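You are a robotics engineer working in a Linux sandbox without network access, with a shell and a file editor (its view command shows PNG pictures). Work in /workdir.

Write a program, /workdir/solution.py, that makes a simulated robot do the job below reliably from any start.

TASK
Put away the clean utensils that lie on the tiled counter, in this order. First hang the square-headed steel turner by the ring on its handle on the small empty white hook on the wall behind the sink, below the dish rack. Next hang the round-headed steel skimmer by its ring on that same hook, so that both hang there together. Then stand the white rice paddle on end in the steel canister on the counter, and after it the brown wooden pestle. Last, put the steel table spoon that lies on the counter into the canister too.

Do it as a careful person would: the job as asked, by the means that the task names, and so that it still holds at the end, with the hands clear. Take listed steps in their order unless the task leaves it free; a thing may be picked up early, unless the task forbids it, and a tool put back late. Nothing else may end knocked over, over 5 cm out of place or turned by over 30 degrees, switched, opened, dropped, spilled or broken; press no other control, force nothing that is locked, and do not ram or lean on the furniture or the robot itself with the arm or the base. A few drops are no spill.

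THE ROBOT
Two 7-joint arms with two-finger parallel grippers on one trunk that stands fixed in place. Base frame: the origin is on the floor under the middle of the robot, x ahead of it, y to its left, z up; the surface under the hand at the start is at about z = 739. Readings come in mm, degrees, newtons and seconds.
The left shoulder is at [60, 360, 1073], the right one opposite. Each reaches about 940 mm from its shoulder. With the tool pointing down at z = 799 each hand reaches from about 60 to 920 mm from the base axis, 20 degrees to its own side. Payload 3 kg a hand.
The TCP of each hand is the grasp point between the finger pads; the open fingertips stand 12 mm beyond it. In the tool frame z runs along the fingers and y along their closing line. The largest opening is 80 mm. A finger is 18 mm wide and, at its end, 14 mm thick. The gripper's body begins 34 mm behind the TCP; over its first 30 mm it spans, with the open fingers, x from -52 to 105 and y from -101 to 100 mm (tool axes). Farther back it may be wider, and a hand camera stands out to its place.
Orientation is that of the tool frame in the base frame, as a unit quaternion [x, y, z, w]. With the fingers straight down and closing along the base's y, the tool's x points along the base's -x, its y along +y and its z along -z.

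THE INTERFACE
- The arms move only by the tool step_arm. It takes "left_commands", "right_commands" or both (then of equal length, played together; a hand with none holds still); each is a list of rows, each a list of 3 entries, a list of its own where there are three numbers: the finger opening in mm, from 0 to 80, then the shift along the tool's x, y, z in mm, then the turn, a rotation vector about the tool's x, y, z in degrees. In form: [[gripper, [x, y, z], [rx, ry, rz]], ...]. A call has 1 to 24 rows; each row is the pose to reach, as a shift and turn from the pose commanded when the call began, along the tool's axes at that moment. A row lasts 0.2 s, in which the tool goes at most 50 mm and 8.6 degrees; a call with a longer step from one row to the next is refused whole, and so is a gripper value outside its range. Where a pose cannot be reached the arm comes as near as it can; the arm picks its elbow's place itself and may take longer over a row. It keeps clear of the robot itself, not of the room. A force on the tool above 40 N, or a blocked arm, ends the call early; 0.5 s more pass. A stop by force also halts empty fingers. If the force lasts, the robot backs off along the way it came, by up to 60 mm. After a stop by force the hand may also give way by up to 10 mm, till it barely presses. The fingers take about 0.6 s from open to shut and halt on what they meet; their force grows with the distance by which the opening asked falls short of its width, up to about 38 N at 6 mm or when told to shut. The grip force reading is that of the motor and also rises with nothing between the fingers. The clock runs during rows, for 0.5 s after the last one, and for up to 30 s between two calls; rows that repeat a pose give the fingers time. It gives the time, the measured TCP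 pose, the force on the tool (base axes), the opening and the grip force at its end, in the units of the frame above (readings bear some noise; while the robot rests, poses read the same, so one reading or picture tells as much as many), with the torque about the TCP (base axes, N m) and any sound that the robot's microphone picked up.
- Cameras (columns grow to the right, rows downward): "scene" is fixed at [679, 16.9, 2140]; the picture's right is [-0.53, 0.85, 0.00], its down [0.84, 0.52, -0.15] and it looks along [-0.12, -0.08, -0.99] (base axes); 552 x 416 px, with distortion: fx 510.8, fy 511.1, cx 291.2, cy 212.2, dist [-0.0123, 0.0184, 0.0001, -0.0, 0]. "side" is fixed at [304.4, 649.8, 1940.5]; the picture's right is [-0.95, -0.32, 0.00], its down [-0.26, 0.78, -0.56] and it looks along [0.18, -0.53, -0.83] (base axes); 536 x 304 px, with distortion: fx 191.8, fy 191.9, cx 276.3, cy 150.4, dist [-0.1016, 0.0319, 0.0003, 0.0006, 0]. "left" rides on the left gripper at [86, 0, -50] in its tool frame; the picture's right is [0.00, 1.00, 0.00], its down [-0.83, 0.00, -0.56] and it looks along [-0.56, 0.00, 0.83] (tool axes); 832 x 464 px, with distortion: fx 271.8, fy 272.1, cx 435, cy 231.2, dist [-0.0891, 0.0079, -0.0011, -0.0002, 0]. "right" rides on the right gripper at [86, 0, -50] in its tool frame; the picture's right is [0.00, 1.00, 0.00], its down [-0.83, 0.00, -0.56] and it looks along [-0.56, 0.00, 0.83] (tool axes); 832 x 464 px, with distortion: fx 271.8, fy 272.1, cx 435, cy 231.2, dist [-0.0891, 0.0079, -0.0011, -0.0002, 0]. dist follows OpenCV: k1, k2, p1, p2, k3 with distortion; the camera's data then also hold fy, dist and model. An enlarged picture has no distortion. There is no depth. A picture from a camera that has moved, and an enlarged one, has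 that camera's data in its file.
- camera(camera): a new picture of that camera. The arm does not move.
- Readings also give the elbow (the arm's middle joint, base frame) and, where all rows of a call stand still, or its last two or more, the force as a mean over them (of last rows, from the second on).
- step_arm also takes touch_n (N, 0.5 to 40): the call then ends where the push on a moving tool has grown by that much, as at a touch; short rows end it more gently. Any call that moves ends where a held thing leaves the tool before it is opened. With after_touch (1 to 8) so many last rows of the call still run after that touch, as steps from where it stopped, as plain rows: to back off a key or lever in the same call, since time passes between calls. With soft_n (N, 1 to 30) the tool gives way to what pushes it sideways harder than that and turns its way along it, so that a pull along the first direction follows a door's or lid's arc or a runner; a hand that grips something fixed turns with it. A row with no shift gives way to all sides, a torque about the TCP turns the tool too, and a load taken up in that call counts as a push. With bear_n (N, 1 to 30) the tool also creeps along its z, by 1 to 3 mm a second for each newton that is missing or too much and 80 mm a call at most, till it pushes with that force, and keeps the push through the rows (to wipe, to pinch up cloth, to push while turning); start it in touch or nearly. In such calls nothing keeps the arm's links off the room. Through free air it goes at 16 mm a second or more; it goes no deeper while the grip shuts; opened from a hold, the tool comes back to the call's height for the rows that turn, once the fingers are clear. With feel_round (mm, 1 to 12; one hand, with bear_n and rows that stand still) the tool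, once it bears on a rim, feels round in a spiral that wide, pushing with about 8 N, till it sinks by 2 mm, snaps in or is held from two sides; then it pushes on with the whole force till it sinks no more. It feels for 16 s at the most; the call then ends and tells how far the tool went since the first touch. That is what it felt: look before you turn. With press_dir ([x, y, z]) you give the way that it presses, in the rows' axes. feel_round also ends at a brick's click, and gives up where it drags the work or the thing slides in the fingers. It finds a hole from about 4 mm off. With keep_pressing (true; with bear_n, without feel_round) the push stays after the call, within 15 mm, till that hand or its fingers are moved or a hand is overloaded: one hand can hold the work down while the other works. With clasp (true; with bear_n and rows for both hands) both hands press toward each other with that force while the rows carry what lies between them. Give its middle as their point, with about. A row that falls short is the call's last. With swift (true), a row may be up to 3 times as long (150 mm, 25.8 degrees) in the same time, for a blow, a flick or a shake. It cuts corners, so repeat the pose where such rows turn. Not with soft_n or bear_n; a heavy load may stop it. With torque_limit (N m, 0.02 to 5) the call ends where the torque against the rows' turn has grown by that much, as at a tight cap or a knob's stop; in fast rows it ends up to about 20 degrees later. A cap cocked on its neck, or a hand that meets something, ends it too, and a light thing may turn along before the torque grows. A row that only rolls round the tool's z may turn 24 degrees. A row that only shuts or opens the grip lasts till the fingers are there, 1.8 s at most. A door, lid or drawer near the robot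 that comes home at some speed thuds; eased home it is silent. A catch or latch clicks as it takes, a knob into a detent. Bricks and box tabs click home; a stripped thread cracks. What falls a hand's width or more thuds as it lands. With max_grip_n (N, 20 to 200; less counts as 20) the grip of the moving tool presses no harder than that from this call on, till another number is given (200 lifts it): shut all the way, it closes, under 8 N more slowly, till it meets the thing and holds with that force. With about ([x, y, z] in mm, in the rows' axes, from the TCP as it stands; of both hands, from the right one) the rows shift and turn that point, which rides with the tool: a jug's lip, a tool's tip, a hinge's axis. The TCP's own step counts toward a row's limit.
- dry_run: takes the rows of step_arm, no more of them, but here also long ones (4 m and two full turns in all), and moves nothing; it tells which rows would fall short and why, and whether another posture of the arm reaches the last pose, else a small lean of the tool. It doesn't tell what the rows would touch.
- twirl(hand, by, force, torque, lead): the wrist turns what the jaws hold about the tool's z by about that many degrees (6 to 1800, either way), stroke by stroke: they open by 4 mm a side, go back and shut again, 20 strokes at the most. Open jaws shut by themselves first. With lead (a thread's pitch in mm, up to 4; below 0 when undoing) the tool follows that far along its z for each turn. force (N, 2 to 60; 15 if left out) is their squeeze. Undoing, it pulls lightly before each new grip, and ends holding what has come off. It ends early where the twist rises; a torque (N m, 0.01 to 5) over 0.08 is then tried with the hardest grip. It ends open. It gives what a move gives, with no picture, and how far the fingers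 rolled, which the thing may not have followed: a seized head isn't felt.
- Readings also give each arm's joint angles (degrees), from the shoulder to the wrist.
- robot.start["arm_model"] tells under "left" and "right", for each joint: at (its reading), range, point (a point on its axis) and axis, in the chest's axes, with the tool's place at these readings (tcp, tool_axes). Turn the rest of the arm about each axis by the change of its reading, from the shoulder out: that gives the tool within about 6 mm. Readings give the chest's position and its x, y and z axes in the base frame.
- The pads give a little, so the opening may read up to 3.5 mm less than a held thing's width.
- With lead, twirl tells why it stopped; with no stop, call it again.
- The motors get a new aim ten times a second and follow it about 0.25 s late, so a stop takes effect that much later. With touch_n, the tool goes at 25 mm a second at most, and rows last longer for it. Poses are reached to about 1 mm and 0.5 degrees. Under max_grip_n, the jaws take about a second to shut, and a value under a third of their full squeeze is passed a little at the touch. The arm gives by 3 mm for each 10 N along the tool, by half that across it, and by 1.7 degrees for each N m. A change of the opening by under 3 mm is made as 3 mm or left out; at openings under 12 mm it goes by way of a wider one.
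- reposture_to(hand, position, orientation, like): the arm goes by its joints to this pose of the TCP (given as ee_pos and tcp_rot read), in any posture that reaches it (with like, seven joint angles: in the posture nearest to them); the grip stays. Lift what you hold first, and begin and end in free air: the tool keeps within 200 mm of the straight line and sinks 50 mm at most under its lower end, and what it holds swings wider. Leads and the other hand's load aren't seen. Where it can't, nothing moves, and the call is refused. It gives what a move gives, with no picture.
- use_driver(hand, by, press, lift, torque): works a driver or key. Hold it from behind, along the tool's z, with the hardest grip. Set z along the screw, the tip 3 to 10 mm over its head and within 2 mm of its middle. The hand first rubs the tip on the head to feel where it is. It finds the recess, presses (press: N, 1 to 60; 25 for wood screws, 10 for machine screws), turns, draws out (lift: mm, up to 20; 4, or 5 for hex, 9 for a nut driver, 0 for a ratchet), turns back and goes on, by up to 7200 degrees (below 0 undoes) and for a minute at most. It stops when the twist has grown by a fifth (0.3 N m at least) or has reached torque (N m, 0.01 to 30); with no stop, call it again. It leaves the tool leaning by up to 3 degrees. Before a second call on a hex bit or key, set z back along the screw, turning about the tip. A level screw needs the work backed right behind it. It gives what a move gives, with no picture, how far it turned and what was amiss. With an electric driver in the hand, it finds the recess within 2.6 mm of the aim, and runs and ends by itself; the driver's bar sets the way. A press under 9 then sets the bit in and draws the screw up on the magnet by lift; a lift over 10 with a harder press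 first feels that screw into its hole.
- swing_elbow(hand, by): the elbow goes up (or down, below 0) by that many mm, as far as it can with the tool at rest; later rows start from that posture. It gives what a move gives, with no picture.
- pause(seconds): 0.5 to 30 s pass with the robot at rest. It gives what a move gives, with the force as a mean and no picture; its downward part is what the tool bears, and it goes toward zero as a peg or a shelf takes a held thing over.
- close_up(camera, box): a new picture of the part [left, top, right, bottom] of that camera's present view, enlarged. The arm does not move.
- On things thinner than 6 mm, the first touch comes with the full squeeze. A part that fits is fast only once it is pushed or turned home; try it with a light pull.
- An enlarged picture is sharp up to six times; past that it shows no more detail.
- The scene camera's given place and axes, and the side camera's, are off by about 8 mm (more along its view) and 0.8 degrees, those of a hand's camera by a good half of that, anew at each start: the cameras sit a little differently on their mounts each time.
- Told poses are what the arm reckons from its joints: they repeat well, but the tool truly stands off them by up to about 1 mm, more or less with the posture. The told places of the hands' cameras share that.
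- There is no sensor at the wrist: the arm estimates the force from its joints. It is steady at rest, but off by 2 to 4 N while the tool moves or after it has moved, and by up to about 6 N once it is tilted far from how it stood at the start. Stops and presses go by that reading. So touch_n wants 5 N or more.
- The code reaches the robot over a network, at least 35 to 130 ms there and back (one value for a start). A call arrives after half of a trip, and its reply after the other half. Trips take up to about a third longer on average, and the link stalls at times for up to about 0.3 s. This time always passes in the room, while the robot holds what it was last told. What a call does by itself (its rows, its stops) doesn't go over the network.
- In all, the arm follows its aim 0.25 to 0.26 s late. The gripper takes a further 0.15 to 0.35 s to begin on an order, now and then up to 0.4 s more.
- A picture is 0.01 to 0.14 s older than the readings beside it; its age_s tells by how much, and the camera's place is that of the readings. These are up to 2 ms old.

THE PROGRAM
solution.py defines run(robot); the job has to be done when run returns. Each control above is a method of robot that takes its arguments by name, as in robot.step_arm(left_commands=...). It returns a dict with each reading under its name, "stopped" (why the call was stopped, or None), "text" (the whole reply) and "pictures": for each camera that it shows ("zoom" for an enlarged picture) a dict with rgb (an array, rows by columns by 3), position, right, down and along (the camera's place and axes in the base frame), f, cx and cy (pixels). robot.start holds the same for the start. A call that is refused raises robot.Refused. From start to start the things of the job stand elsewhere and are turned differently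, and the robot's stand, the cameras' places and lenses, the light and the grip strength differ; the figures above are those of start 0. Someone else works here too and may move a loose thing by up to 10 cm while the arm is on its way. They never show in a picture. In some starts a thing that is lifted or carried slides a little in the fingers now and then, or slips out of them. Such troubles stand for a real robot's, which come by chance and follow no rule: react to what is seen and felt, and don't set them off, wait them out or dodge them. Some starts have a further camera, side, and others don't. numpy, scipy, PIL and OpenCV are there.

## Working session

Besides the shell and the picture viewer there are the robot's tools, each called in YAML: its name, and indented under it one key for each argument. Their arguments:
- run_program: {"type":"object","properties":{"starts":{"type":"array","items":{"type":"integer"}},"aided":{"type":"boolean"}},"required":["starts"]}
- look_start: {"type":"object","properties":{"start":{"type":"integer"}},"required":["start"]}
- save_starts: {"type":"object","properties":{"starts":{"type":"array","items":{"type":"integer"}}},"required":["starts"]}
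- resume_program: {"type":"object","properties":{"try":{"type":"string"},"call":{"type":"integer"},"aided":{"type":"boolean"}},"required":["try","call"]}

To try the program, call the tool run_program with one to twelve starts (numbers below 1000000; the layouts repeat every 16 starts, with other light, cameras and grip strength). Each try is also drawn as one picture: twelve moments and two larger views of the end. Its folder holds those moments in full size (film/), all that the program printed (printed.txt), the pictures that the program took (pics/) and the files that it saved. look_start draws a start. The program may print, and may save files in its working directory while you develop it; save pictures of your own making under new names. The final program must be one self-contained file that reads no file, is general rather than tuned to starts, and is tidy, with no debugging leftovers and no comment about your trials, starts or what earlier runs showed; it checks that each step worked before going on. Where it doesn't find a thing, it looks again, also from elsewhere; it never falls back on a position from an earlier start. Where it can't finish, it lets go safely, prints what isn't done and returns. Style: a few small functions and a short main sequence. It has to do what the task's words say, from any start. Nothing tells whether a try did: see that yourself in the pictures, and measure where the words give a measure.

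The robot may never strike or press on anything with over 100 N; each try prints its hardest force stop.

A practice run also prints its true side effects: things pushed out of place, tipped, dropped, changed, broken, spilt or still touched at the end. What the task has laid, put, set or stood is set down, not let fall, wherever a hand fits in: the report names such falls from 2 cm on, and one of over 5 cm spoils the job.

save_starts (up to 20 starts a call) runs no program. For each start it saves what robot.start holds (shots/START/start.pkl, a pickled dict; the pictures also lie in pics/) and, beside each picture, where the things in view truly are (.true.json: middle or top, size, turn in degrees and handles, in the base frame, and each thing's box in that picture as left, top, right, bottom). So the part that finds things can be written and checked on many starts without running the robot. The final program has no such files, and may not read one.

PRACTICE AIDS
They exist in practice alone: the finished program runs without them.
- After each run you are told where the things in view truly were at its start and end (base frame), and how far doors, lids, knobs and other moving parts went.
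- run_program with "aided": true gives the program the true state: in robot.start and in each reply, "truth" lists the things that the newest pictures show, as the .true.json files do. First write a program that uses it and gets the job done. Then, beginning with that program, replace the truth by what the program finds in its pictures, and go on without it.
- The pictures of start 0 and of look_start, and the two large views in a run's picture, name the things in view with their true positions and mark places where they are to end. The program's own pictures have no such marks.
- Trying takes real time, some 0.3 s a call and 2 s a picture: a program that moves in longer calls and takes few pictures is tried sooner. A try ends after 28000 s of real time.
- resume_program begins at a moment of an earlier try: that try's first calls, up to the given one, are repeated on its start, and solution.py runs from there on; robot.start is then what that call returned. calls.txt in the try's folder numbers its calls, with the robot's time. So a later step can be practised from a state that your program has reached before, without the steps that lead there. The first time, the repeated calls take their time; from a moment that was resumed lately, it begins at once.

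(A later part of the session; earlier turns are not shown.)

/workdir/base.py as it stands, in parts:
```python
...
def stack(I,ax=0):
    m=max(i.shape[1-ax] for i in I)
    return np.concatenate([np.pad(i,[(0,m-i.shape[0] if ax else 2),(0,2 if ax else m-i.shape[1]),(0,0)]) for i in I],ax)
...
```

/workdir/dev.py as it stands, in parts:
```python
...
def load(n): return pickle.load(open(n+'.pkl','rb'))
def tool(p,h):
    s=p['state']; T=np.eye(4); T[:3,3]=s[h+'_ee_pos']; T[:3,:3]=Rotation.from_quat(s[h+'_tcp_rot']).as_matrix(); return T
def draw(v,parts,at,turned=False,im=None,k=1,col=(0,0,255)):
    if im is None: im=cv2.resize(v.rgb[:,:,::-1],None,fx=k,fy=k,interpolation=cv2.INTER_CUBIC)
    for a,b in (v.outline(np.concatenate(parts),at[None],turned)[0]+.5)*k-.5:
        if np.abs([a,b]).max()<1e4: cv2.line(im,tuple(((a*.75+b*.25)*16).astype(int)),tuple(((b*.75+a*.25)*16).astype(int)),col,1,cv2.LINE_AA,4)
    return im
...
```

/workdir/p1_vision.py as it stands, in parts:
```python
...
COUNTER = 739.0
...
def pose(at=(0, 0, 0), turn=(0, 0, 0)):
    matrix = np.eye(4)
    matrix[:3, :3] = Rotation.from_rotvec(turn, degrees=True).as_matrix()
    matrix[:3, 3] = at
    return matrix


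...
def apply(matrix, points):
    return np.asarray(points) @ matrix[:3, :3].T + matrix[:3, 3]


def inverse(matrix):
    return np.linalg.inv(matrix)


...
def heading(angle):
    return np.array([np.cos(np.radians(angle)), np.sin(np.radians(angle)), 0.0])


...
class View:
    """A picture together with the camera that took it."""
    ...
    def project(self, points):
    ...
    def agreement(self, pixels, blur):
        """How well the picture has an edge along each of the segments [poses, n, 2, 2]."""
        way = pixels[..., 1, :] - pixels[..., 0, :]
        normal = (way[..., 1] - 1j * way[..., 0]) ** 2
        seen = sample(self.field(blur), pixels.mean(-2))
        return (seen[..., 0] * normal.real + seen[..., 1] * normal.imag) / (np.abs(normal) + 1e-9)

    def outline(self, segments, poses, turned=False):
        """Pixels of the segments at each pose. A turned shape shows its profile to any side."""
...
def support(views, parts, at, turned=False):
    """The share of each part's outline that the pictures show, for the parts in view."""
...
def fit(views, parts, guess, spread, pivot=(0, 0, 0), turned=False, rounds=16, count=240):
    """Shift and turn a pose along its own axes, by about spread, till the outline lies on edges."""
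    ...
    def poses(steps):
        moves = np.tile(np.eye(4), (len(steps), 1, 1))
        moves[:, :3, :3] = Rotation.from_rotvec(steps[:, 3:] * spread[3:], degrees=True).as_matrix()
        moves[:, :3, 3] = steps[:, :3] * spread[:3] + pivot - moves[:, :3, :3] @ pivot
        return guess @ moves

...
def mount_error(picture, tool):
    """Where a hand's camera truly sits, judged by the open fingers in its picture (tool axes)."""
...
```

```bash
cd /workdir && cat p1_vision.py
```

```text
"""Hang the turner and the skimmer on the wall hook, then stand the rice paddle, the pestle and the
spoon in the canister. Lengths are in mm and angles in degrees; a pose is a 4 x 4 matrix."""
import cv2
import numpy as np
from scipy import fft
from scipy.spatial.transform import Rotation

COUNTER = 739.0
UP = np.array([0.0, 0.0, 1.0])
RANDOM = np.random.default_rng(0)


class Trouble(Exception):
    """A step did not work out."""


# ---------------------------------------------------------------- poses

def pose(at=(0, 0, 0), turn=(0, 0, 0)):
    matrix = np.eye(4)
    matrix[:3, :3] = Rotation.from_rotvec(turn, degrees=True).as_matrix()
    matrix[:3, 3] = at
    return matrix


def shifted(matrix, by):
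    return pose(by) @ matrix


def apply(matrix, points):
    return np.asarray(points) @ matrix[:3, :3].T + matrix[:3, 3]


def inverse(matrix):
    return np.linalg.inv(matrix)


def turn_of(matrix):
    return Rotation.from_matrix(matrix[:3, :3]).as_rotvec(degrees=True)


def heading(angle):
    return np.array([np.cos(np.radians(angle)), np.sin(np.radians(angle)), 0.0])


def pointing(at, yaw=0.0, pitch=0.0):
    """The tool pitched from straight down toward the heading yaw, with its camera trailing."""
    return pose(at, (0, 0, yaw)) @ pose(turn=(0, 180 - pitch, 0))


# ---------------------------------------------------------------- outlines

def edges(corners, z=0.0, step=4.0):
    """Cut a polyline into short segments [n, 2, 3]."""
    corners = np.array(corners, float)
    if corners.shape[1] == 2:
        corners = np.c_[corners, np.full(len(corners), z)]
    cuts = [np.linspace(a, b, max(1, round(np.linalg.norm(b - a) / step)) + 1)
            for a, b in zip(corners, corners[1:])]
    return np.concatenate([np.stack([cut[:-1], cut[1:]], 1) for cut in cuts])


def mirrored(segments):
    return np.concatenate([segments, segments * [1, -1, 1]])


def oval(middle, long, wide, z, upto=180.0, count=14):
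    angles = np.radians(np.linspace(0, upto, count + 1))
    return mirrored(edges(np.c_[middle + long * np.cos(angles), wide * np.sin(angles)], z, 99))


def hexagon(radius):
    angles = np.radians([30, 90, 150])
    corners = radius * np.c_[np.cos(angles), np.sin(angles)]
    return mirrored(edges([(corners[0, 0], 0), *corners, (corners[2, 0], 0)], step=2.5))


class Thing:
    """A utensil. Its x runs from the end that is held to the other end and its z is up as it lies."""

    def __init__(self, name, parts, length, width, height, slope=0.0, turned=False):
        self.name, self.parts, self.length, self.width = name, parts, length, width
        self.height, self.slope, self.turned = height, slope, turned

    def lying(self, x, y, yaw):
        return pose((x, y, COUNTER + self.height), (0, 0, yaw)) @ pose(turn=(0, -self.slope, 0))


RING = np.concatenate([hexagon(9.5), hexagon(12.5)])
SHANK = mirrored(edges([(12, 7), (166, 7)]))
TURNER = Thing("turner", [RING, SHANK, mirrored(edges([(166.5, 9), (166.5, 28), (236.5, 28), (236.5, 0)]))],
               237, 14, 2)
SKIMMER = Thing("skimmer", [RING, SHANK, oval(206, 34, 34, 0, 165)], 240, 14, 2)
PADDLE = Thing("rice paddle", [mirrored(edges([(0, 0), (0, 6), (114, 6)])), oval(152, 38, 27.5, 1, 165)],
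               190, 12, 8)
SPOON = Thing("spoon", [mirrored(edges([(0, 0), (0, 5.7), (110, 5.7)])), oval(135, 25, 18, 0.5, 160)],
              160, 11.5, 1.5, 3.2)
PESTLE = Thing("pestle", [mirrored(edges([(0, 0), (0, 9), (13, 23), (50, 21.7), (80, 17.5)])),
                          mirrored(edges([(80, 17.5), (112, 13.2), (163, 16), (172, 8), (172, 0)]))],
               172, 46, 23.5, -2.6, turned=True)
CANISTER = Thing("canister", [oval(0, 50, 50, 0, count=24), oval(0, 58, 58, 0, count=24)], 0, 116, 125)

# The hook's origin is the middle of its white boss; z points out of the wall and x points down.
HOOK_PLATE = [oval(0, 12.5, 12.5, 2.5, 165, 10).reshape(-1, 2, 3) * [-1, 1, 1],
              mirrored(edges([(-21, 0), (-21, 31), (41, 31), (41, 0)]))]
FINGER_PADS = mirrored(np.concatenate([edges([(9.1, 49, 8.8), (8.4, 49.2, -5.7)], step=1.2),
                                       edges([(8.4, 48, -6), (-8.4, 48, -6), (-8.4, 41.5, -6)], step=1.2),
                                       edges([(9.1, 49, 8.8), (9.1, 41.5, 8.8)], step=1.2)]))


# ---------------------------------------------------------------- vision

def edge_field(rgb, floor=0.008):
    """Edge directions as doubled angles: one field with weak edges counting nearly in full,
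    and one that peaks on the very edge."""
    light = cv2.GaussianBlur(np.log(rgb.astype(np.float32) + 12), (0, 0), 0.8)
    slope = (cv2.Scharr(light, -1, 1, 0) + 1j * cv2.Scharr(light, -1, 0, 1)) / 32
    tensor = (slope ** 2).mean(2)
    size = np.abs(tensor) + 1e-12
    return tensor / (size + floor ** 2), tensor / size * np.log1p(np.sqrt(size) / floor)


def sample(image, pixels):
    pixels = pixels.astype(np.float32)
    return cv2.remap(image, pixels[..., 0], pixels[..., 1], cv2.INTER_LINEAR)


class View:
    """A picture together with the camera that took it."""

    def __init__(self, picture, correction=0.0):
        self.rgb, self.eye = picture["rgb"], picture["position"] + correction
        self.axes = np.array([picture["right"], picture["down"], picture["along"]])
        self.focal = np.array([picture["f"], picture.get("fy", picture["f"])])
        self.centre = np.array([picture["cx"], picture["cy"]])
        self.lens = picture.get("dist", np.zeros(5))
        self.fields = {}

    def project(self, points):
        local = (points - self.eye) @ self.axes.T
        x, y = np.moveaxis(local[..., :2] / np.maximum(local[..., 2:], 1.0), -1, 0)
        k1, k2, p1, p2, k3 = self.lens
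        r = np.minimum(x * x + y * y, 6.0)
        scale = 1 + r * (k1 + r * (k2 + r * k3))
        return self.centre + self.focal * np.stack([x * scale + 2 * p1 * x * y + p2 * (r + 2 * x * x),
                                                    y * scale + 2 * p2 * x * y + p1 * (r + 2 * y * y)], -1)

    def field(self, blur):
        """The edge field, blurred by that many pixels; for None the one that peaks on the edge."""
        if not self.fields:
            self.fields[0], self.fields[None] = (np.dstack([f.real, f.imag]).astype(np.float32)
                                                 for f in edge_field(self.rgb))
        if blur not in self.fields:
            self.fields[blur] = cv2.GaussianBlur(self.fields[0], (0, 0), blur)
        return self.fields[blur]

    def agreement(self, pixels, blur):
        """How well the picture has an edge along each of the segments [poses, n, 2, 2]."""
        way = pixels[..., 1, :] - pixels[..., 0, :]
        normal = (way[..., 1] - 1j * way[..., 0]) ** 2
        seen = sample(self.field(blur), pixels.mean(-2))
        return (seen[..., 0] * normal.real + seen[..., 1] * normal.imag) / (np.abs(normal) + 1e-9)

    def outline(self, segments, poses, turned=False):
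        """Pixels of the segments at each pose. A turned shape shows its profile to any side."""
        axes, origins = poses[:, :3, :3].transpose(0, 2, 1), poses[:, None, :3, 3]
        points = segments.reshape(-1, 3)
        if turned:
            axes = axes.copy()
            across = np.cross(axes[:, 0], origins[:, 0] - self.eye)
            axes[:, 1] = across / np.linalg.norm(across, axis=1, keepdims=True)
        return self.project(points @ axes + origins).reshape(len(poses), -1, 2, 2)


def support(views, parts, at, turned=False):
    """The share of each part's outline that the pictures show, for the parts in view."""
    shares = []
    for part in parts:
        found = []
        for view in views:
            pixels = view.outline(part, at[None], turned)
            inside = ((pixels > 0) & (pixels < view.rgb.shape[1::-1])).all((-1, -2))
            found.extend(view.agreement(pixels, 0)[inside])
        shares.append(np.mean(found) if len(found) > 0.3 * len(part) else np.nan)
    return np.array(shares)


def fit(views, parts, guess, spread, pivot=(0, 0, 0), turned=False, rounds=16, count=240):
    """Shift and turn a pose along its own axes, by about spread, till the outline lies on edges."""
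    segments = np.concatenate(parts)
    weights = np.concatenate([np.full(len(part), 1 / len(part)) for part in parts])
    spread = np.array(spread, float)
    mean, scatter = np.zeros(6), np.eye(6)

    def poses(steps):
        moves = np.tile(np.eye(4), (len(steps), 1, 1))
        moves[:, :3, :3] = Rotation.from_rotvec(steps[:, 3:] * spread[3:], degrees=True).as_matrix()
        moves[:, :3, 3] = steps[:, :3] * spread[:3] + pivot - moves[:, :3, :3] @ pivot
        return guess @ moves

    for left in range(rounds, 0, -1):
        steps = RANDOM.multivariate_normal(mean, scatter, count) * (spread > 0)
        trials, scores = poses(steps), -0.002 * (steps ** 2).sum(1)
        for view in views:
            pixels = view.outline(segments, trials, turned)
            wander = np.median(pixels[:, :, 0].std(0).min(-1))
            blur = None if wander < 1.5 or left < 5 else min(8, 2 ** int(np.log2(wander / 1.5)))
            scores += view.agreement(pixels, blur) @ weights
        best = steps[np.argsort(-scores)[:count // 10]]
        scatter = 0.3 * scatter + 0.7 * (best - mean).T @ (best - mean) / len(best) + 1e-9 * np.eye(6)
        mean = best.mean(0)
    return poses(mean[None])[0]


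def match(views, parts, plane, size, yaws, cell=2.0):
    """Lay the pictures onto a plane and slide the outline over it: the best places, best first."""
    rows, columns = (np.arange(0, extent, cell) for extent in size)
    grid = np.stack(np.meshgrid(rows, columns, [0.0], indexing="ij"), -1)[:, :, 0]
    field = sum(edge_field(sample(view.rgb, view.project(apply(plane, grid))), 0.012)[0] for view in views)
    field = sum(unit * cv2.GaussianBlur(f.astype(np.float32), (0, 0), 0.7)
                for unit, f in ((1, field.real), (1j, field.imag))) / len(views)
    segments = np.concatenate(parts)[..., :2] @ [1j, 1] / cell
    weights = np.concatenate([np.full(len(part), 1 / len(part) / len(parts)) for part in parts])
    middle = segments.mean()
    shape = [fft.next_fast_len(n + int(np.abs(segments - middle).max()) + 2) for n in field.shape]
    spectrum = fft.fft2(field.astype(np.complex64), shape)
    found = []
    for yaw in yaws:
        turn = np.exp(-1j * np.radians(yaw))
        spots, ways = (segments.mean(1) - middle) * turn, np.diff(segments)[:, 0] * turn
        stamp = np.zeros(shape, np.complex64)
        np.add.at(stamp, (np.rint(spots.imag).astype(int), np.rint(spots.real).astype(int)),
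                  -weights * (ways / np.abs(ways)) ** 2)
        scores = fft.ifft2(spectrum * fft.fft2(stamp).conj()).real[:len(rows), :len(columns)]
        for _ in range(3):
            row, column = np.unravel_index(scores.argmax(), scores.shape)
            origin = (column + 1j * row - middle * turn) * cell
            found.append((scores[row, column], plane @ pose((origin.imag, origin.real, 0), (0, 0, yaw))))
            scores[max(0, row - 10):row + 10, max(0, column - 10):column + 10] = -1
    return sorted(found, key=lambda entry: -entry[0])


def distinct(found, count, apart=12.0):
    kept = []
    for _, at in found:
        if len(kept) < count and all(np.linalg.norm(at[:3, 3] - other[:3, 3]) > apart for other in kept):
            kept.append(at)
    return kept


def mount_error(picture, tool):
    """Where a hand's camera truly sits, judged by the open fingers in its picture (tool axes)."""
    view, sight = View(picture), tool[:3, :3].T @ picture["along"]
    fits = [fit([view], [FINGER_PADS], tool @ pose(depth * sight), [4, 4, 4, 0, 0, 0], count=400)
            for depth in (0, -8, 8, -16, 16)]
    shares = [support([view], [FINGER_PADS], at)[0] for at in fits]
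    return -(inverse(tool) @ fits[np.argmax(shares)])[:3, 3] if max(shares) > 0.7 else None


def locate(views, thing, corner, size):
    """The best place for a thing's outline in a part of the counter, and how well it shows there."""
    plane = pose((*corner, COUNTER + thing.height + 2))
    yaws = [0] if thing is CANISTER else np.arange(0, 360, 2.0)
    best = 0.0, None
    for at in distinct(match(views, thing.parts, plane, size, yaws), 5):
        at = settle(views, thing, thing.lying(*at[:2, 3], turn_of(at)[2]), 3)
        best = max(best, (likeness(views, thing, at), at), key=lambda entry: entry[0])
    return best


def settle(views, thing, guess, reach):
    """Fit a thing that rests on the counter."""
    level = pose(guess[:3, 3], (0, 0, yaw_of(guess)))
    parts = [apply(inverse(level) @ guess, part) for part in thing.parts]
    spread = [reach, reach, 0, 0, 0, 0.4 * reach if thing.length else 0]
    level = fit(views, parts, level, spread, (thing.length / 2, 0, 0), thing.turned)
    return thing.lying(*level[:2, 3], yaw_of(level))


def yaw_of(matrix):
    return np.degrees(np.arctan2(matrix[1, 0], matrix[0, 0]))


def likeness(views, thing, at):
    shares = np.nan_to_num(support(views, thing.parts, at, thing.turned))
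    return (shares.mean() + shares.min()) / 2
```

```bash
cd /workdir && cat base.py dev.py kin.py truth.py t2.py mont.py; cat solution.py
```

```text
import numpy as np, cv2, pickle, time
from scipy.spatial.transform import Rotation as Rot
def frame(z,x):
    z=np.array(z,float);z/=np.linalg.norm(z);x=np.array(x,float);x=x-z*(x@z);x/=np.linalg.norm(x)
    return np.c_[x,np.cross(z,x),z]
class B:
    def __init__(s,robot):
        s.r=robot; s.last=robot.start; s.grip={'left':80,'right':80}; s.n=0
    def pose(s,h): return np.array(s.last[h+'_ee_pos']),Rot.from_quat(s.last[h+'_tcp_rot']).as_matrix()
    def show(s,h,tag=''):
        l=s.last; print(file=open("log.txt","a"),*(tag,l['t'],l[h+'_ee_pos'],l[h+'_tcp_rot'],l[h+'_joint angles'],'F',l[h+'_wrist_force'],'gap',l[h+'_finger_gap'],l[h+'_finger_force'],l['stopped'],))
    def move(s,h,p,R=None,grip=None,step=40,**k):
        if grip is not None: s.grip[h]=grip
        while True:
            p0,R0=s.pose(h)
            if R is None: R=R0
            d=R0.T@(np.array(p)-p0); w=Rot.from_matrix(R0.T@R).as_rotvec(degrees=True)
            n=int(max(1,np.ceil(np.linalg.norm(d)/step),np.ceil(np.linalg.norm(w)/8)))
            rows=[[s.grip[h],(d*i/n).tolist(),(w*i/n).tolist()] for i in range(1,min(n,24)+1)]
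            s.last=s.r.step_arm(**{h+'_commands':rows},**k)
            if n<=24 or s.last['stopped']: break
        s.show(h,'move')
    def repost(s,h,p,R,like=None):
        k={} if like is None else {'like':[float(a) for a in like]}
        s.last=s.r.reposture_to(hand=h,position=[float(a) for a in p],orientation=Rot.from_matrix(R).as_quat().tolist(),**k); s.show(h,'repost')
    def pic(s,cam,name,box=None):
        r=s.r.camera(camera=cam) if box is None else s.r.close_up(camera=cam,box=box)
        p=r['pictures'][cam if box is None else 'zoom']
        d=dict(p); d['state']={k:v for k,v in s.last.items() if k not in('pictures','text','arm_model')}
        pickle.dump(d,open(name+'.pkl','wb')); cv2.imwrite(name+'.png',p['rgb'][:,:,::-1])
        return p
def proj(p,X):
    d=np.asarray(X,float)-p['position']; c=np.stack([d@p['right'],d@p['down'],d@p['along']],-1)
    x,y=c[...,0]/c[...,2],c[...,1]/c[...,2]
    if 'dist' in p:
        k1,k2,p1,p2,k3=p['dist']; r=x*x+y*y; g=1+r*(k1+r*(k2+r*k3))
        x,y=x*g+2*p1*x*y+p2*(r+2*x*x),y*g+p1*(r+2*y*y)+2*p2*x*y
    return np.stack([p['f']*x+p['cx'],p.get('fy',p['f'])*y+p['cy']],-1)
def ray(p,uv):
    uv=np.asarray(uv,float); K=np.array([[p['f'],0,p['cx']],[0,p.get('fy',p['f']),p['cy']],[0,0,1]])
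    n=cv2.undistortPointsIter(uv.reshape(-1,1,2),K,np.array(p.get('dist',np.zeros(5)),float),None,None,(3,30,1e-8)).reshape(uv.shape)
    d=n[...,:1]*p['right']+n[...,1:]*p['down']+p['along']
    return d/np.linalg.norm(d,axis=-1,keepdims=True)
def zoom(b,cam,name,X,half):
    p=b.pic(cam,name); u,v=proj(p,X)
    return b.pic(cam,name+'z',[int(max(0,u-half*1.8)),int(max(0,v-half)),int(min(832,u+half*1.8)),int(min(464,v+half))])
def load(n): return pickle.load(open(n+'.pkl','rb'))
def plane(p,o,ex,ey,xr,yr,s,grid=10):
    """image with columns along ex, rows along ey"""
    A,Bb=np.meshgrid(np.arange(*xr,s),np.arange(*yr,s))
    uv=proj(p,np.array(o)+A[...,None]*np.array(ex)+Bb[...,None]*np.array(ey)).astype(np.float32)
    a=cv2.remap(p['rgb'][:,:,::-1],uv[...,0],uv[...,1],cv2.INTER_CUBIC)
    if grid:
        for v in range(int(np.ceil(xr[0]/grid))*grid,int(xr[1]),grid): a[::(2 if v%50==0 else 5),min(a.shape[1]-1,int(round((v-xr[0])/s)))]=(0,255,0) if v==0 else (0,0,255)
        for v in range(int(np.ceil(yr[0]/grid))*grid,int(yr[1]),grid): a[min(a.shape[0]-1,int(round((v-yr[0])/s))),::(2 if v%50==0 else 5)]=(0,255,0) if v==0 else (0,0,255)
    return a
def stack(I,ax=0):
    m=max(i.shape[1-ax] for i in I)
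    return np.concatenate([np.pad(i,[(0,m-i.shape[0] if ax else 2),(0,2 if ax else m-i.shape[1]),(0,0)]) for i in I],ax)
def tool(p,h):
    s=p['state']; return np.array(s[h+'_ee_pos']),Rot.from_quat(s[h+'_tcp_rot']).as_matrix()
def u(a): return np.array([np.cos(np.radians(a)),np.sin(np.radians(a)),0])
import pickle,json,glob
from p1_vision import *
from truth import truth
np.set_printoptions(precision=2,suppress=True,linewidth=200)
def load(n): return pickle.load(open(n+'.pkl','rb'))
def tool(p,h):
    s=p['state']; T=np.eye(4); T[:3,3]=s[h+'_ee_pos']; T[:3,:3]=Rotation.from_quat(s[h+'_tcp_rot']).as_matrix(); return T
def draw(v,parts,at,turned=False,im=None,k=1,col=(0,0,255)):
    if im is None: im=cv2.resize(v.rgb[:,:,::-1],None,fx=k,fy=k,interpolation=cv2.INTER_CUBIC)
    for a,b in (v.outline(np.concatenate(parts),at[None],turned)[0]+.5)*k-.5:
        if np.abs([a,b]).max()<1e4: cv2.line(im,tuple(((a*.75+b*.25)*16).astype(int)),tuple(((b*.75+a*.25)*16).astype(int)),col,1,cv2.LINE_AA,4)
    return im
def calib(p,h):
    T=tool(p,h); v=View(p); best=None
    for i in range(3):
        f=fit([v],[FINGER_PADS],T,[6,5,6,0,0,0],count=400); s=support([v],[FINGER_PADS],f)[0]
        if best is None or s>best[0]: best=(s,f)
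    return best[0],-(inverse(T)@best[1])[:3,3]
import numpy as np
from scipy.spatial.transform import Rotation as Rot
from scipy.optimize import least_squares
class Model:
    def __init__(s,m,chest=(0,0,1073)):
        s.at=np.array(m['at']); s.ax=np.array(m['axis']); s.ax/=np.linalg.norm(s.ax,axis=1)[:,None]
        s.pt=np.array(m['point'])+chest; s.rng=np.array(m['range']); s.tcp=np.array(m['tcp'])+chest; s.R=np.array(m['tool_axes']).T
    def fk(s,q,full=False):
        R=np.eye(3); t=np.zeros(3); P=[];A=[]
        Rs=Rot.from_rotvec(s.ax*np.radians(np.asarray(q)-s.at)[:,None]).as_matrix()
        for i in range(7):
            P.append(R@s.pt[i]+t); A.append(R@s.ax[i])
            t=t+R@(s.pt[i]-Rs[i]@s.pt[i]); R=R@Rs[i]
        if full: return R@s.tcp+t,R@s.R,np.array(P),np.array(A)
        return R@s.tcp+t,R@s.R
    def ik(s,p,R,q0,w=0.02,margin=3,it=60):
        q=np.clip(np.array(q0,float),s.rng[:,0]+margin,s.rng[:,1]-margin)
        def f(q):
            a,B=s.fk(q)
            return np.r_[a-p,Rot.from_matrix(B@R.T).as_rotvec()*300,w*(q-q0)]
        r=least_squares(f,q,bounds=(s.rng[:,0]+margin-1e-6,s.rng[:,1]-margin+1e-6),max_nfev=it)
        return r.x,np.linalg.norm(r.fun[:6])
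def frame(z,x):
    z=np.array(z,float);z/=np.linalg.norm(z);x=np.array(x,float);x=x-z*(x@z);x/=np.linalg.norm(x)
    return np.c_[x,np.cross(z,x),z]
import json,glob,pickle
def truth(s):
    d={}
    for f in glob.glob(f'/workdir/shots/{s}/pics/*.true.json'):
        for t in json.load(open(f))['things']:
            d.setdefault(t['name'],t)
    return d
def start(s): return pickle.load(open(f'/workdir/shots/{s}/start.pkl','rb'))
from dev import *
import time,sys
def true_pose(s,th):
    t=truth(s%16)[{'turner':'steel turner','skimmer':'steel skimmer','spoon':'table spoon','canister':'steel canister'}.get(th.name,th.name)]
    c=np.array(t['centre']); 
    if th is CANISTER: return th.lying(c[0],c[1],0)
    yaw={'turner':0,'skimmer':0,'pestle':13.6}.get(th.name,t['yaw'])
    o=c-heading(yaw)*((th.length-10.8)/2 if th in(TURNER,SKIMMER) else th.length/2)
    return th.lying(o[0],o[1],yaw)
if __name__=='__main__':
  for d in sorted(glob.glob('runs/005_start*')):
    s=int(d.split('start')[1]); hk=np.array(truth(s%16)['white hook']['top'])
    for h,things in (('right',[TURNER,SKIMMER,CANISTER]),('left',[PADDLE,SPOON,PESTLE,CANISTER])):
        p=load(f'{d}/s{h[0]}'); T=tool(p,h); e=mount_error(p,T); c=T[:3,:3]@e
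        for n in ('','z'):
          v=View(load(f'{d}/s{h[0]}{n}'),c); out=[]
          for th in things:
            t=time.time(); sc,at=locate([v],th,(hk[0]-540,hk[1]+(280 if h=='right' else 500)),(500,560 if h=='right' else 720)); tp=true_pose(s,th)
            out.append('%s %.2f (%.0f %.0f %.0f)'%(th.name[:6],sc,*(at-tp)[:2,3],(yaw_of(at)-yaw_of(tp)+180)%360-180))
          print(s,h[0],n or ' ',e.round(0),*out,'%.1fs'%(time.time()-t))
import sys,cv2,numpy as np
# mont.py out cols width files...
out,nc,w=sys.argv[1],int(sys.argv[2]),int(sys.argv[3]); I=[]
for f in sys.argv[4:]:
    a=cv2.imread(f); h=int(w*464/832); s=min(w/a.shape[1],h/a.shape[0]); a=cv2.resize(a,None,fx=s,fy=s,interpolation=cv2.INTER_AREA)[:h,:w]
    c=np.zeros((h,w,3),np.uint8); c[:a.shape[0],:a.shape[1]]=a; cv2.putText(c,f.split('/')[-1][:-4],(4,14),0,0.45,(0,255,255),1); I.append(c)
while len(I)%nc: I.append(I[0]*0)
cv2.imwrite(out,np.vstack([np.hstack(I[i:i+nc]) for i in range(0,len(I),nc)]))
import numpy as np, cv2, pickle, time
from scipy.spatial.transform import Rotation as Rot
def frame(z,x):
    z=np.array(z,float);z/=np.linalg.norm(z);x=np.array(x,float);x=x-z*(x@z);x/=np.linalg.norm(x)
    return np.c_[x,np.cross(z,x),z]
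class B:
    def __init__(s,robot):
        s.r=robot; s.last=robot.start; s.grip={'left':80,'right':80}; s.n=0
    def pose(s,h): return np.array(s.last[h+'_ee_pos']),Rot.from_quat(s.last[h+'_tcp_rot']).as_matrix()
    def show(s,h,tag=''):
        l=s.last; print(file=open("log.txt","a"),*(tag,l['t'],l[h+'_ee_pos'],l[h+'_tcp_rot'],l[h+'_joint angles'],'F',l[h+'_wrist_force'],'gap',l[h+'_finger_gap'],l[h+'_finger_force'],l['stopped'],))
    def move(s,h,p,R=None,grip=None,step=40,**k):
        if grip is not None: s.grip[h]=grip
        while True:
            p0,R0=s.pose(h)
            if R is None: R=R0
            d=R0.T@(np.array(p)-p0); w=Rot.from_matrix(R0.T@R).as_rotvec(degrees=True)
            n=int(max(1,np.ceil(np.linalg.norm(d)/step),np.ceil(np.linalg.norm(w)/8)))
            rows=[[s.grip[h],(d*i/n).tolist(),(w*i/n).tolist()] for i in range(1,min(n,24)+1)]
            s.last=s.r.step_arm(**{h+'_commands':rows},**k)
            if n<=24 or s.last['stopped']: break
        s.show(h,'move')
    def repost(s,h,p,R,like=None):
        k={} if like is None else {'like':[float(a) for a in like]}
        s.last=s.r.reposture_to(hand=h,position=[float(a) for a in p],orientation=Rot.from_matrix(R).as_quat().tolist(),**k); s.show(h,'repost')
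    def pic(s,cam,name,box=None):
        r=s.r.camera(camera=cam) if box is None else s.r.close_up(camera=cam,box=box)
        p=r['pictures'][cam if box is None else 'zoom']
        d=dict(p); d['state']={k:v for k,v in s.last.items() if k not in('pictures','text','arm_model')}
        pickle.dump(d,open(name+'.pkl','wb')); cv2.imwrite(name+'.png',p['rgb'][:,:,::-1])
        return p
def proj(p,X):
    d=np.asarray(X,float)-p['position']; c=np.stack([d@p['right'],d@p['down'],d@p['along']],-1)
    x,y=c[...,0]/c[...,2],c[...,1]/c[...,2]
    if 'dist' in p:
        k1,k2,p1,p2,k3=p['dist']; r=x*x+y*y; g=1+r*(k1+r*(k2+r*k3))
        x,y=x*g+2*p1*x*y+p2*(r+2*x*x),y*g+p1*(r+2*y*y)+2*p2*x*y
    return np.stack([p['f']*x+p['cx'],p.get('fy',p['f'])*y+p['cy']],-1)
def ray(p,uv):
    uv=np.asarray(uv,float); K=np.array([[p['f'],0,p['cx']],[0,p.get('fy',p['f']),p['cy']],[0,0,1]])
    n=cv2.undistortPointsIter(uv.reshape(-1,1,2),K,np.array(p.get('dist',np.zeros(5)),float),None,None,(3,30,1e-8)).reshape(uv.shape)
    d=n[...,:1]*p['right']+n[...,1:]*p['down']+p['along']
    return d/np.linalg.norm(d,axis=-1,keepdims=True)
def zoom(b,cam,name,X,half):
    p=b.pic(cam,name); u,v=proj(p,X)
    return b.pic(cam,name+'z',[int(max(0,u-half*1.8)),int(max(0,v-half)),int(min(832,u+half*1.8)),int(min(464,v+half))])
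def load(n): return pickle.load(open(n+'.pkl','rb'))
def plane(p,o,ex,ey,xr,yr,s,grid=10):
    """image with columns along ex, rows along ey"""
    A,Bb=np.meshgrid(np.arange(*xr,s),np.arange(*yr,s))
    uv=proj(p,np.array(o)+A[...,None]*np.array(ex)+Bb[...,None]*np.array(ey)).astype(np.float32)
    a=cv2.remap(p['rgb'][:,:,::-1],uv[...,0],uv[...,1],cv2.INTER_CUBIC)
    if grid:
        for v in range(int(np.ceil(xr[0]/grid))*grid,int(xr[1]),grid): a[::(2 if v%50==0 else 5),min(a.shape[1]-1,int(round((v-xr[0])/s)))]=(0,255,0) if v==0 else (0,0,255)
        for v in range(int(np.ceil(yr[0]/grid))*grid,int(yr[1]),grid): a[min(a.shape[0]-1,int(round((v-yr[0])/s))),::(2 if v%50==0 else 5)]=(0,255,0) if v==0 else (0,0,255)
    return a
def stack(I,ax=0):
    m=max(i.shape[1-ax] for i in I)
    return np.concatenate([np.pad(i,[(0,m-i.shape[0] if ax else 2),(0,2 if ax else m-i.shape[1]),(0,0)]) for i in I],ax)
def tool(p,h):
    s=p['state']; return np.array(s[h+'_ee_pos']),Rot.from_quat(s[h+'_tcp_rot']).as_matrix()
def u(a): return np.array([np.cos(np.radians(a)),np.sin(np.radians(a)),0])
def run(robot):
    b=B(robot); D=frame([0,0,-1],[-1,0,0]); H=[888,-454,1197]
    r=robot.dry_run(left_commands=[[80,[0,0,300],[0,0,150]],[80,[0,0,300],[0,0,170]]]); print({k:v for k,v in r.items() if k!='pictures'})
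    r=robot.dry_run(left_commands=[[80,[0,0,300],[0,0,-100]],[80,[0,0,300],[0,0,-200]]]); print(r['text'])
    r=robot.dry_run(left_commands=[[80,[-600,0,300],[0,0,0]]]); print(r['text'])
    b.move('right',[430,-300,1060],D); b.pic('right','cal')
    a=np.radians(20); R=Rot.from_euler('z',8,degrees=True).as_matrix()@frame([np.cos(a),0,np.sin(a)],[0,0,1])
    b.repost('right',[540,-454,1110],R,[-90,68,88,135,140,48,-42])
    for i,(x,y,z,hf) in enumerate([(810,-454,1110,80),(810,-385,1130,80),(810,-530,1130,80),(820,-600,1120,75),(800,-454,1160,75),(790,-340,1130,70)]):
        b.move('right',[x,y,z],R); zoom(b,'right',f'k{i}',H,hf)
    b.move('right',[540,-454,1110],R)
    a=np.radians(40)
    for name,o,yaw,s,zc,op in (('spoon',[413.2,574.4],4,14,None,30),('pestle',[559.4,392.8],13.6,27,763,76)):
        d=u(yaw); G=frame(d*np.sin(a)-[0,0,np.cos(a)],d); g=np.array([*o,739+15])+d*s
        if zc: g[2]=zc
        if name=='spoon':
            b.move('left',[420,450,1000],D); b.move('left',[420,450,950],frame([0,0,-1],[0,1,0]))
        b.move('left',g+[0,0,70],G,grip=op)
        if zc: b.move('left',g,G,step=10)
        else:
            b.move('left',g+[0,0,10],G); b.move('left',g-[0,0,6],G,step=1.5,touch_n=6)
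        b.move('left',b.pose('left')[0],G,grip=0); b.pic('left',name+'0')
        b.move('left',g+[0,0,150],G,step=20); b.pic('left',name+'1')
        b.move('left',g+[0,0,3],G,step=20); b.move('left',g+[0,0,3],G,grip=op); b.move('left',g+[0,0,150],G)
```

```bash
cd /workdir && R=runs/006_start0 && python3 mont.py v/m.png 2 780 $R/spoon0.png $R/spoon1.png $R/pestle0.png $R/pestle1.png && python3 mont.py v/m2.png 3 560 $R/k0z.png $R/k1z.png $R/k2z.png $R/k3z.png $R/k4z.png $R/k5z.png && head -c 900 $R/printed.txt; echo; tail -n +2 $R/printed.txt | cut -c1-900
```

```text
{'stopped': None, 'text': 'every row is in reach', 'every row is in reach': '', 'truth': [{'name': 'steel turner', 'centre': [561.0, -30.0, 741.0], 'size': [56.0, 4.0, 247.0], 'yaw': -90.0, 'tilt': 90, 'foot_top_z': [738.0, 743.0]}, {'name': 'white hook', 'top': [871.0, -454.0, 1175.0], 'size': [8.0, 24.0], 'yaw': -90.0}, {'name': 'steel skimmer', 'centre': [563.0, 100.0, 741.0], 'size': [68.0, 4.0, 251.0], 'yaw': -90.0, 'tilt': 90, 'foot_top_z': [738.0, 743.0]}, {'name': 'rice paddle', 'centre': [465.0, 229.0, 744.0], 'size': [190.0, 55.0, 10.0], 'yaw': -178.0, 'tilt': 0, 'foot_top_z': [739.0, 749.0]}, {'name': 'rack pot', 'top': [684.0, 267.0, 743.0], 'size': [79.0, 79.0], 'yaw': 25.0}, {'name': 'pestle', 'centre': [643.0, 413.0, 759.0], 'size': [46.0, 46.0, 172.0], 'yaw': -90.0, 'tilt': 92, 'foot_top_z': [729.0, 789.0], 'handles': [[676.0, 421.0, 758.0]]}, {'name': 'table spoon', 'cen
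left hand would fall short: row 2 (row 2: joint 2, 7 at its end (1 is at the shoulder); short by 1.0 mm and 29.0 degrees; another posture of the arm reaches the last pose)
left hand would fall short: row 1 (row 1: the arm is stretched; short by 392.0 mm and 0.0 degrees; no clear posture reaches the last pose from here)
```

View /workdir/v/m.png

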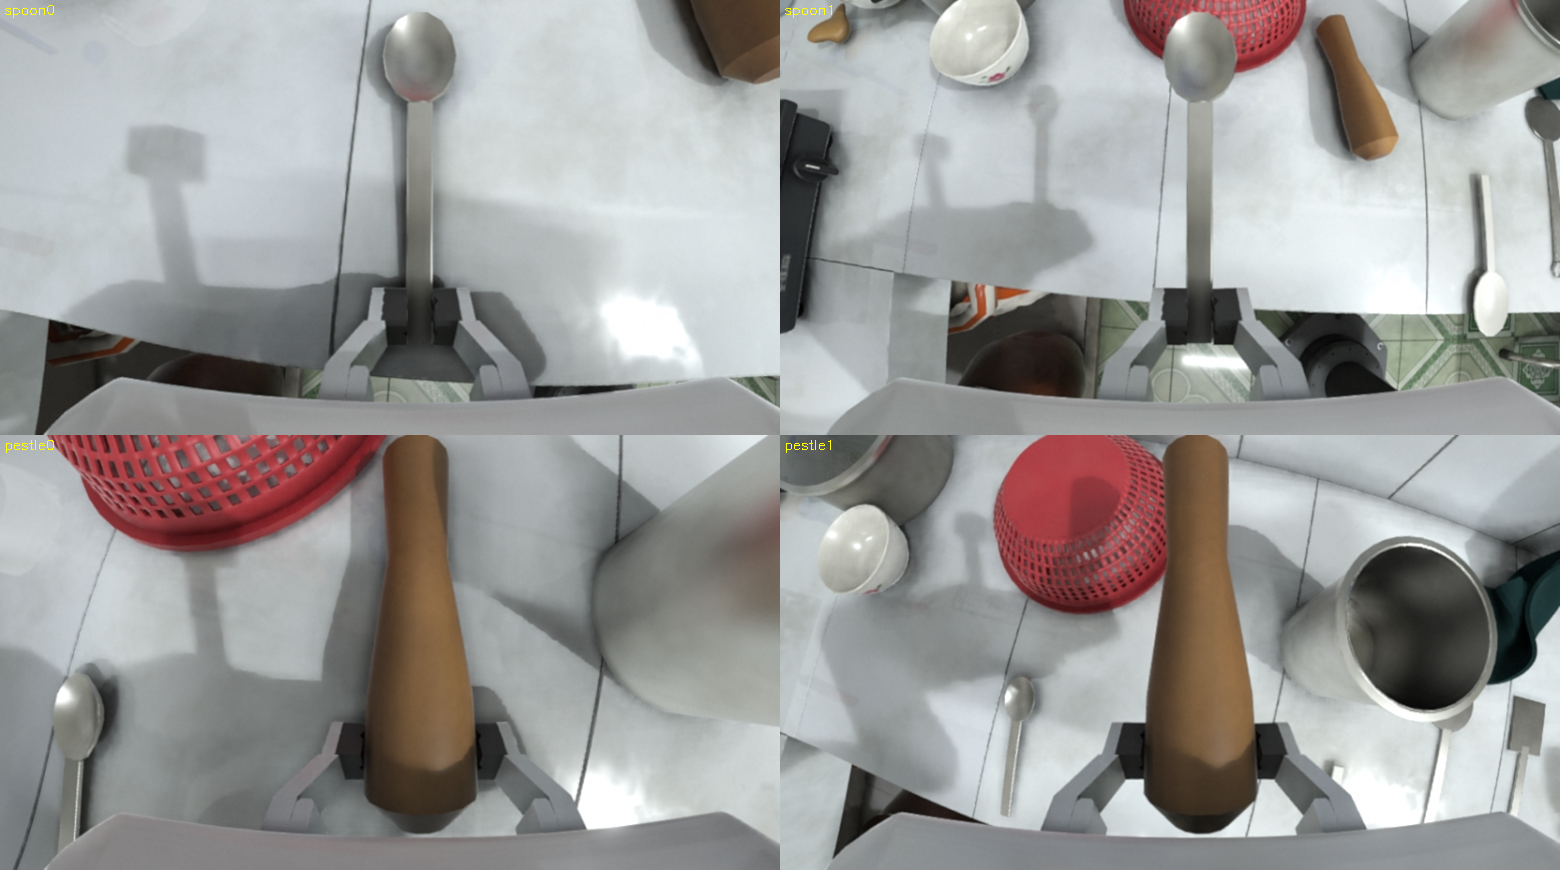

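View /workdir/v/m2.png

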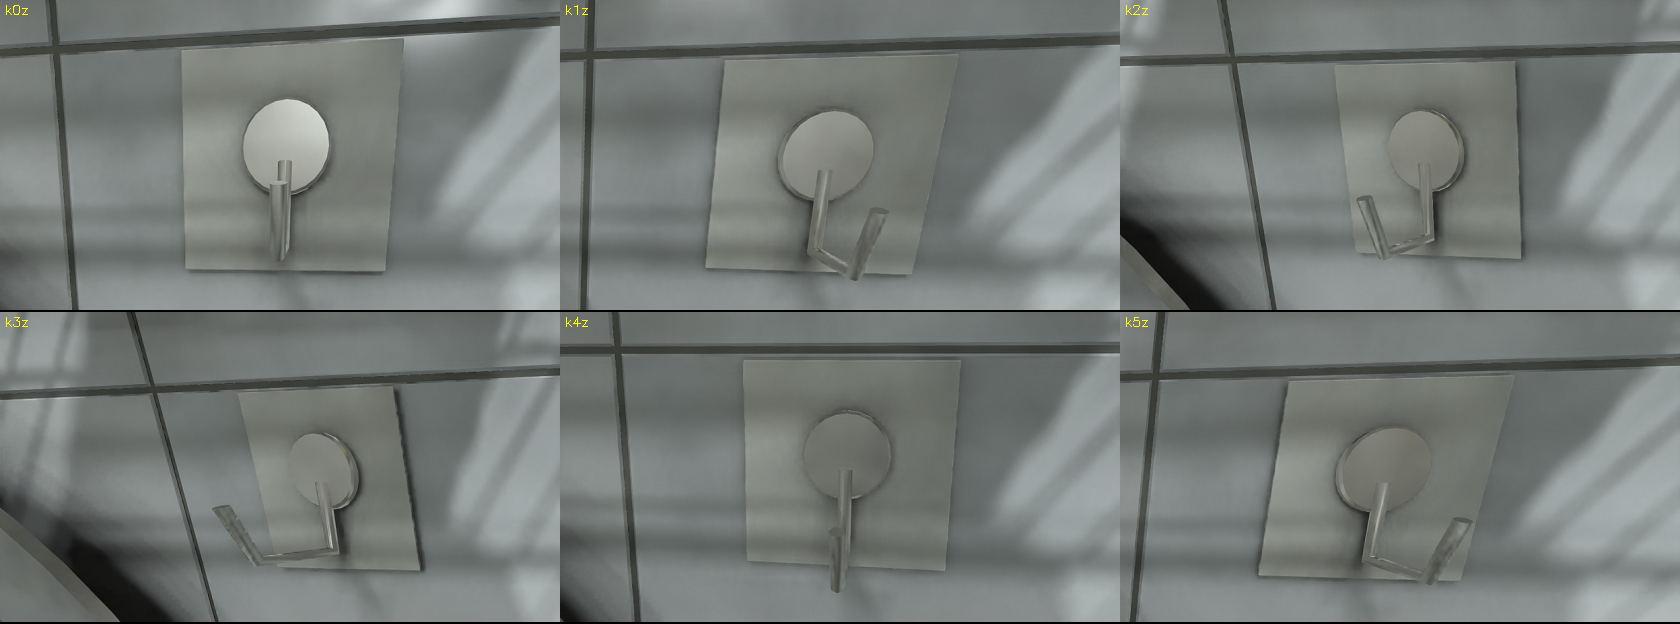

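```bash
cd /workdir && cp p1_vision.py p1_old.py && python3 - <<'E'
import re
s=open('p1_vision.py').read()
a=s.index('# ---------------------------------------------------------------- outlines'); b=s.index('# ---------------------------------------------------------------- vision')
s=s[:a]+'''# ---------------------------------------------------------------- outlines

def edges(corners, z=0.0, step=4.0):
    """Cut a polyline into short segments. A point is x, y, z and, on a round rod, its radius."""
    corners = np.array([(*corner, *(z, 0.0)[len(corner) - 2:]) for corner in corners], float)
    cuts = [np.linspace(a, b, max(1, round(np.linalg.norm(b - a) / step)) + 1)
            for a, b in zip(corners, corners[1:])]
    return np.concatenate([np.stack([cut[:-1], cut[1:]], 1) for cut in cuts])


def mirrored(segments):
    return np.concatenate([segments, segments * [1, -1, 1, -1]])


def rod(corners, step=4.0):
    segments = edges(corners, step=step)
    return np.concatenate([segments, segments * [1, 1, 1, -1]])


def oval(middle, long, wide, z, upto=180.0, count=14):
    angles = np.radians(np.linspace(0, upto, count + 1))
    return mirrored(edges(np.c_[middle + long * np.cos(angles), wide * np.sin(angles)], z, 99))


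def placed(matrix, parts):
    return [np.dstack([apply(matrix, part[..., :3]), part[..., 3]]) for part in parts]


class Thing:
    """A utensil. Its x runs from the end that is held to the other end and its z is up as it lies."""

    def __init__(self, name, parts, length, width, height, slope=0.0):
        self.name, self.parts, self.length, self.width = name, parts, length, width
        self.height, self.slope = height, slope

    def lying(self, x, y, yaw):
        return pose((x, y, COUNTER + self.height), (0, 0, yaw)) @ pose(turn=(0, -self.slope, 0))


RING = rod([(*11 * heading(angle), 1.3) for angle in range(30, 331, 60)], 2.5)
SHANK = mirrored(edges([(12, 7), (166, 7)]))
TURNER = Thing("turner", [RING, SHANK, mirrored(edges([(166.5, 9), (166.5, 28), (236.5, 28), (236.5, 0)]))],
               237, 14, 2)
SKIMMER = Thing("skimmer", [RING, SHANK, oval(206, 34, 34, 0, 165)], 240, 14, 2)
PADDLE = Thing("rice paddle", [mirrored(edges([(0, 0), (0, 6), (114, 6)])), oval(152, 38, 27.5, 1, 165)],
               190, 12, 8)
SPOON = Thing("spoon", [mirrored(edges([(0, 0), (0, 5.7), (110, 5.7)])), oval(135, 25, 18, 0.5, 160)],
              160, 11.5, 1.5, 3.2)
PESTLE = Thing("pestle", [rod([(0, 0, 0, 9), (13, 0, 0, 23), (50, 0, 0, 21.7), (80, 0, 0, 17.5)]),
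                          rod([(80, 0, 0, 17.5), (112, 0, 0, 13.2), (163, 0, 0, 16), (172, 0, 0, 8)])],
               172, 46, 23.5, -2.6)
CANISTER = Thing("canister", [oval(0, 55, 55, 0, count=24), oval(0, 62, 62, 0, count=24)], 0, 124, 125)
FINGER_PADS = mirrored(np.concatenate([edges([(9.1, 49, 8.8), (8.4, 49.2, -5.7)], step=1.2),
                                       edges([(8.4, 48, -6), (-8.4, 48, -6), (-8.4, 41.5, -6)], step=1.2),
                                       edges([(9.1, 49, 8.8), (9.1, 41.5, 8.8)], step=1.2)]))


'''+s[b:]
a=s.index('    def outline(self'); b=s.index('def support(')
s=s[:a]+'''    def outline(self, segments, poses):
        """Pixels of the segments at each pose. A rod shows its profile to any side."""
        points = segments[..., :3].reshape(-1, 3) @ poses[:, :3, :3].transpose(0, 2, 1) + poses[:, None, :3, 3]
        points = points.reshape(len(poses), -1, 2, 3)
        if segments[..., 3].any():
            across = np.cross(points[:, :, 1:] - points[:, :, :1], points[:, :, :1] - self.eye)
            points += segments[..., 3:] * across / np.linalg.norm(across, axis=-1, keepdims=True)
        return self.project(points)


'''+s[b:]
s=s.replace(', turned=False','').replace(', turned)',')').replace(', thing.turned)',')')
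s=s.replace('parts = [apply(inverse(level) @ guess, part) for part in thing.parts]','parts = placed(inverse(level) @ guess, thing.parts)')
open('p1_vision.py','w').write(s)
d=open('dev.py').read().replace('turned=False,','').replace(',turned)',')')
open('dev.py','w').write(d)
E
cat > t3.py <<'E'
from dev import *
from scipy.optimize import minimize
R='runs/006_start0/'
p=load(R+'cal'); e=mount_error(p,tool(p,'right')); print(e)
V=[]
for i in range(6):
    p=load(R+f'k{i}z'); V.append(View(p,tool(p,'right')[:3,:3]@e))
WALL=pose(turn=(0,-90,0))
def hook(q):
    cx,cz,bx,bz,st,dx,dz,dr,px,pz,ph,r=q
    wire=rod([(0,0,0,r),(cx,0,cz,r),(bx,0,bz,r),(bx,0,st,r)],2.0)
    tip=edges([(0,-1.4,0),(0,1.4,0)],step=.5)
    disc=placed(pose((dx,0,dz))@WALL,[oval(0,dr,dr,0,165,14)])[0]
    pad=placed(pose((px,0,pz))@WALL,[mirrored(edges([(-ph,0),(-ph,ph),(ph,ph),(ph,0)]))])[0]
    return [wire,disc,pad]
q=np.array([8,-16.3,33,-14,10,33,14,12.7,35.5,10,31,1.6]); o=np.array([855,-454,1188.])
rng=np.random.default_rng(1)
def score(x,blur):
    H=hook(x[3:]); T=pose(x[:3])[None]
    return sum(w*v.agreement(v.outline(h,T),blur).mean() for v in V for h,w in zip(H,(2,1,1)))/24
x=np.r_[o,q]
at=fit(V,hook(q),pose(o),[3,3,3,0,0,0]); x[:3]=at[:3,3]; print(x[:3],support(V,hook(q),at))
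sd=np.r_[np.ones(14)*.8,.1]
for it,blur in enumerate([4]*8+[2]*8+[1]*8+[None]*16):
    X=x+rng.normal(size=(150,15))*sd; X[:,7]=10; S=[score(a,blur) for a in X]; b=X[np.argsort(S)[::-1][:20]]
    sd=np.maximum(.6*sd+.4*np.sqrt(((b-x)**2).mean(0)),.02); x=b.mean(0)
print(x,score(x,None),support(V,hook(x[3:]),pose(x[:3])))
for i,v in enumerate(V): cv2.imwrite(f'v/k{i}.png',draw(v,hook(x[3:]),pose(x[:3])))
for i,v in enumerate(V):
    print(i,fit([v],hook(x[3:]),pose(x[:3]),[1,1,1,0,0,0])[:3,3]-x[:3])
E
python3 t3.py && python3 mont.py v/m.png 2 800 v/k0.png v/k1.png v/k3.png v/k5.png
```

```text
[-2.2  -2.23  4.12]
[ 855.85 -453.65 1187.56] [0.48 0.63 0.6 ]
[ 856.23 -453.66 1187.17    6.83  -15.42   32.31  -12.9    10.     32.24   13.35   13.41   36.8    10.54   31.9    -0.  ] 1.3886636809043689 [0.67 0.61 0.73]
0 [ 2.59 -0.47  0.5 ]
1 [ 2.51 -0.89 -0.31]
2 [-0.38 -0.19  0.96]
3 [-0.77 -1.24  0.19]
4 [ 2.38  0.48 -0.72]
5 [-0.31 -2.19 -0.77]
```

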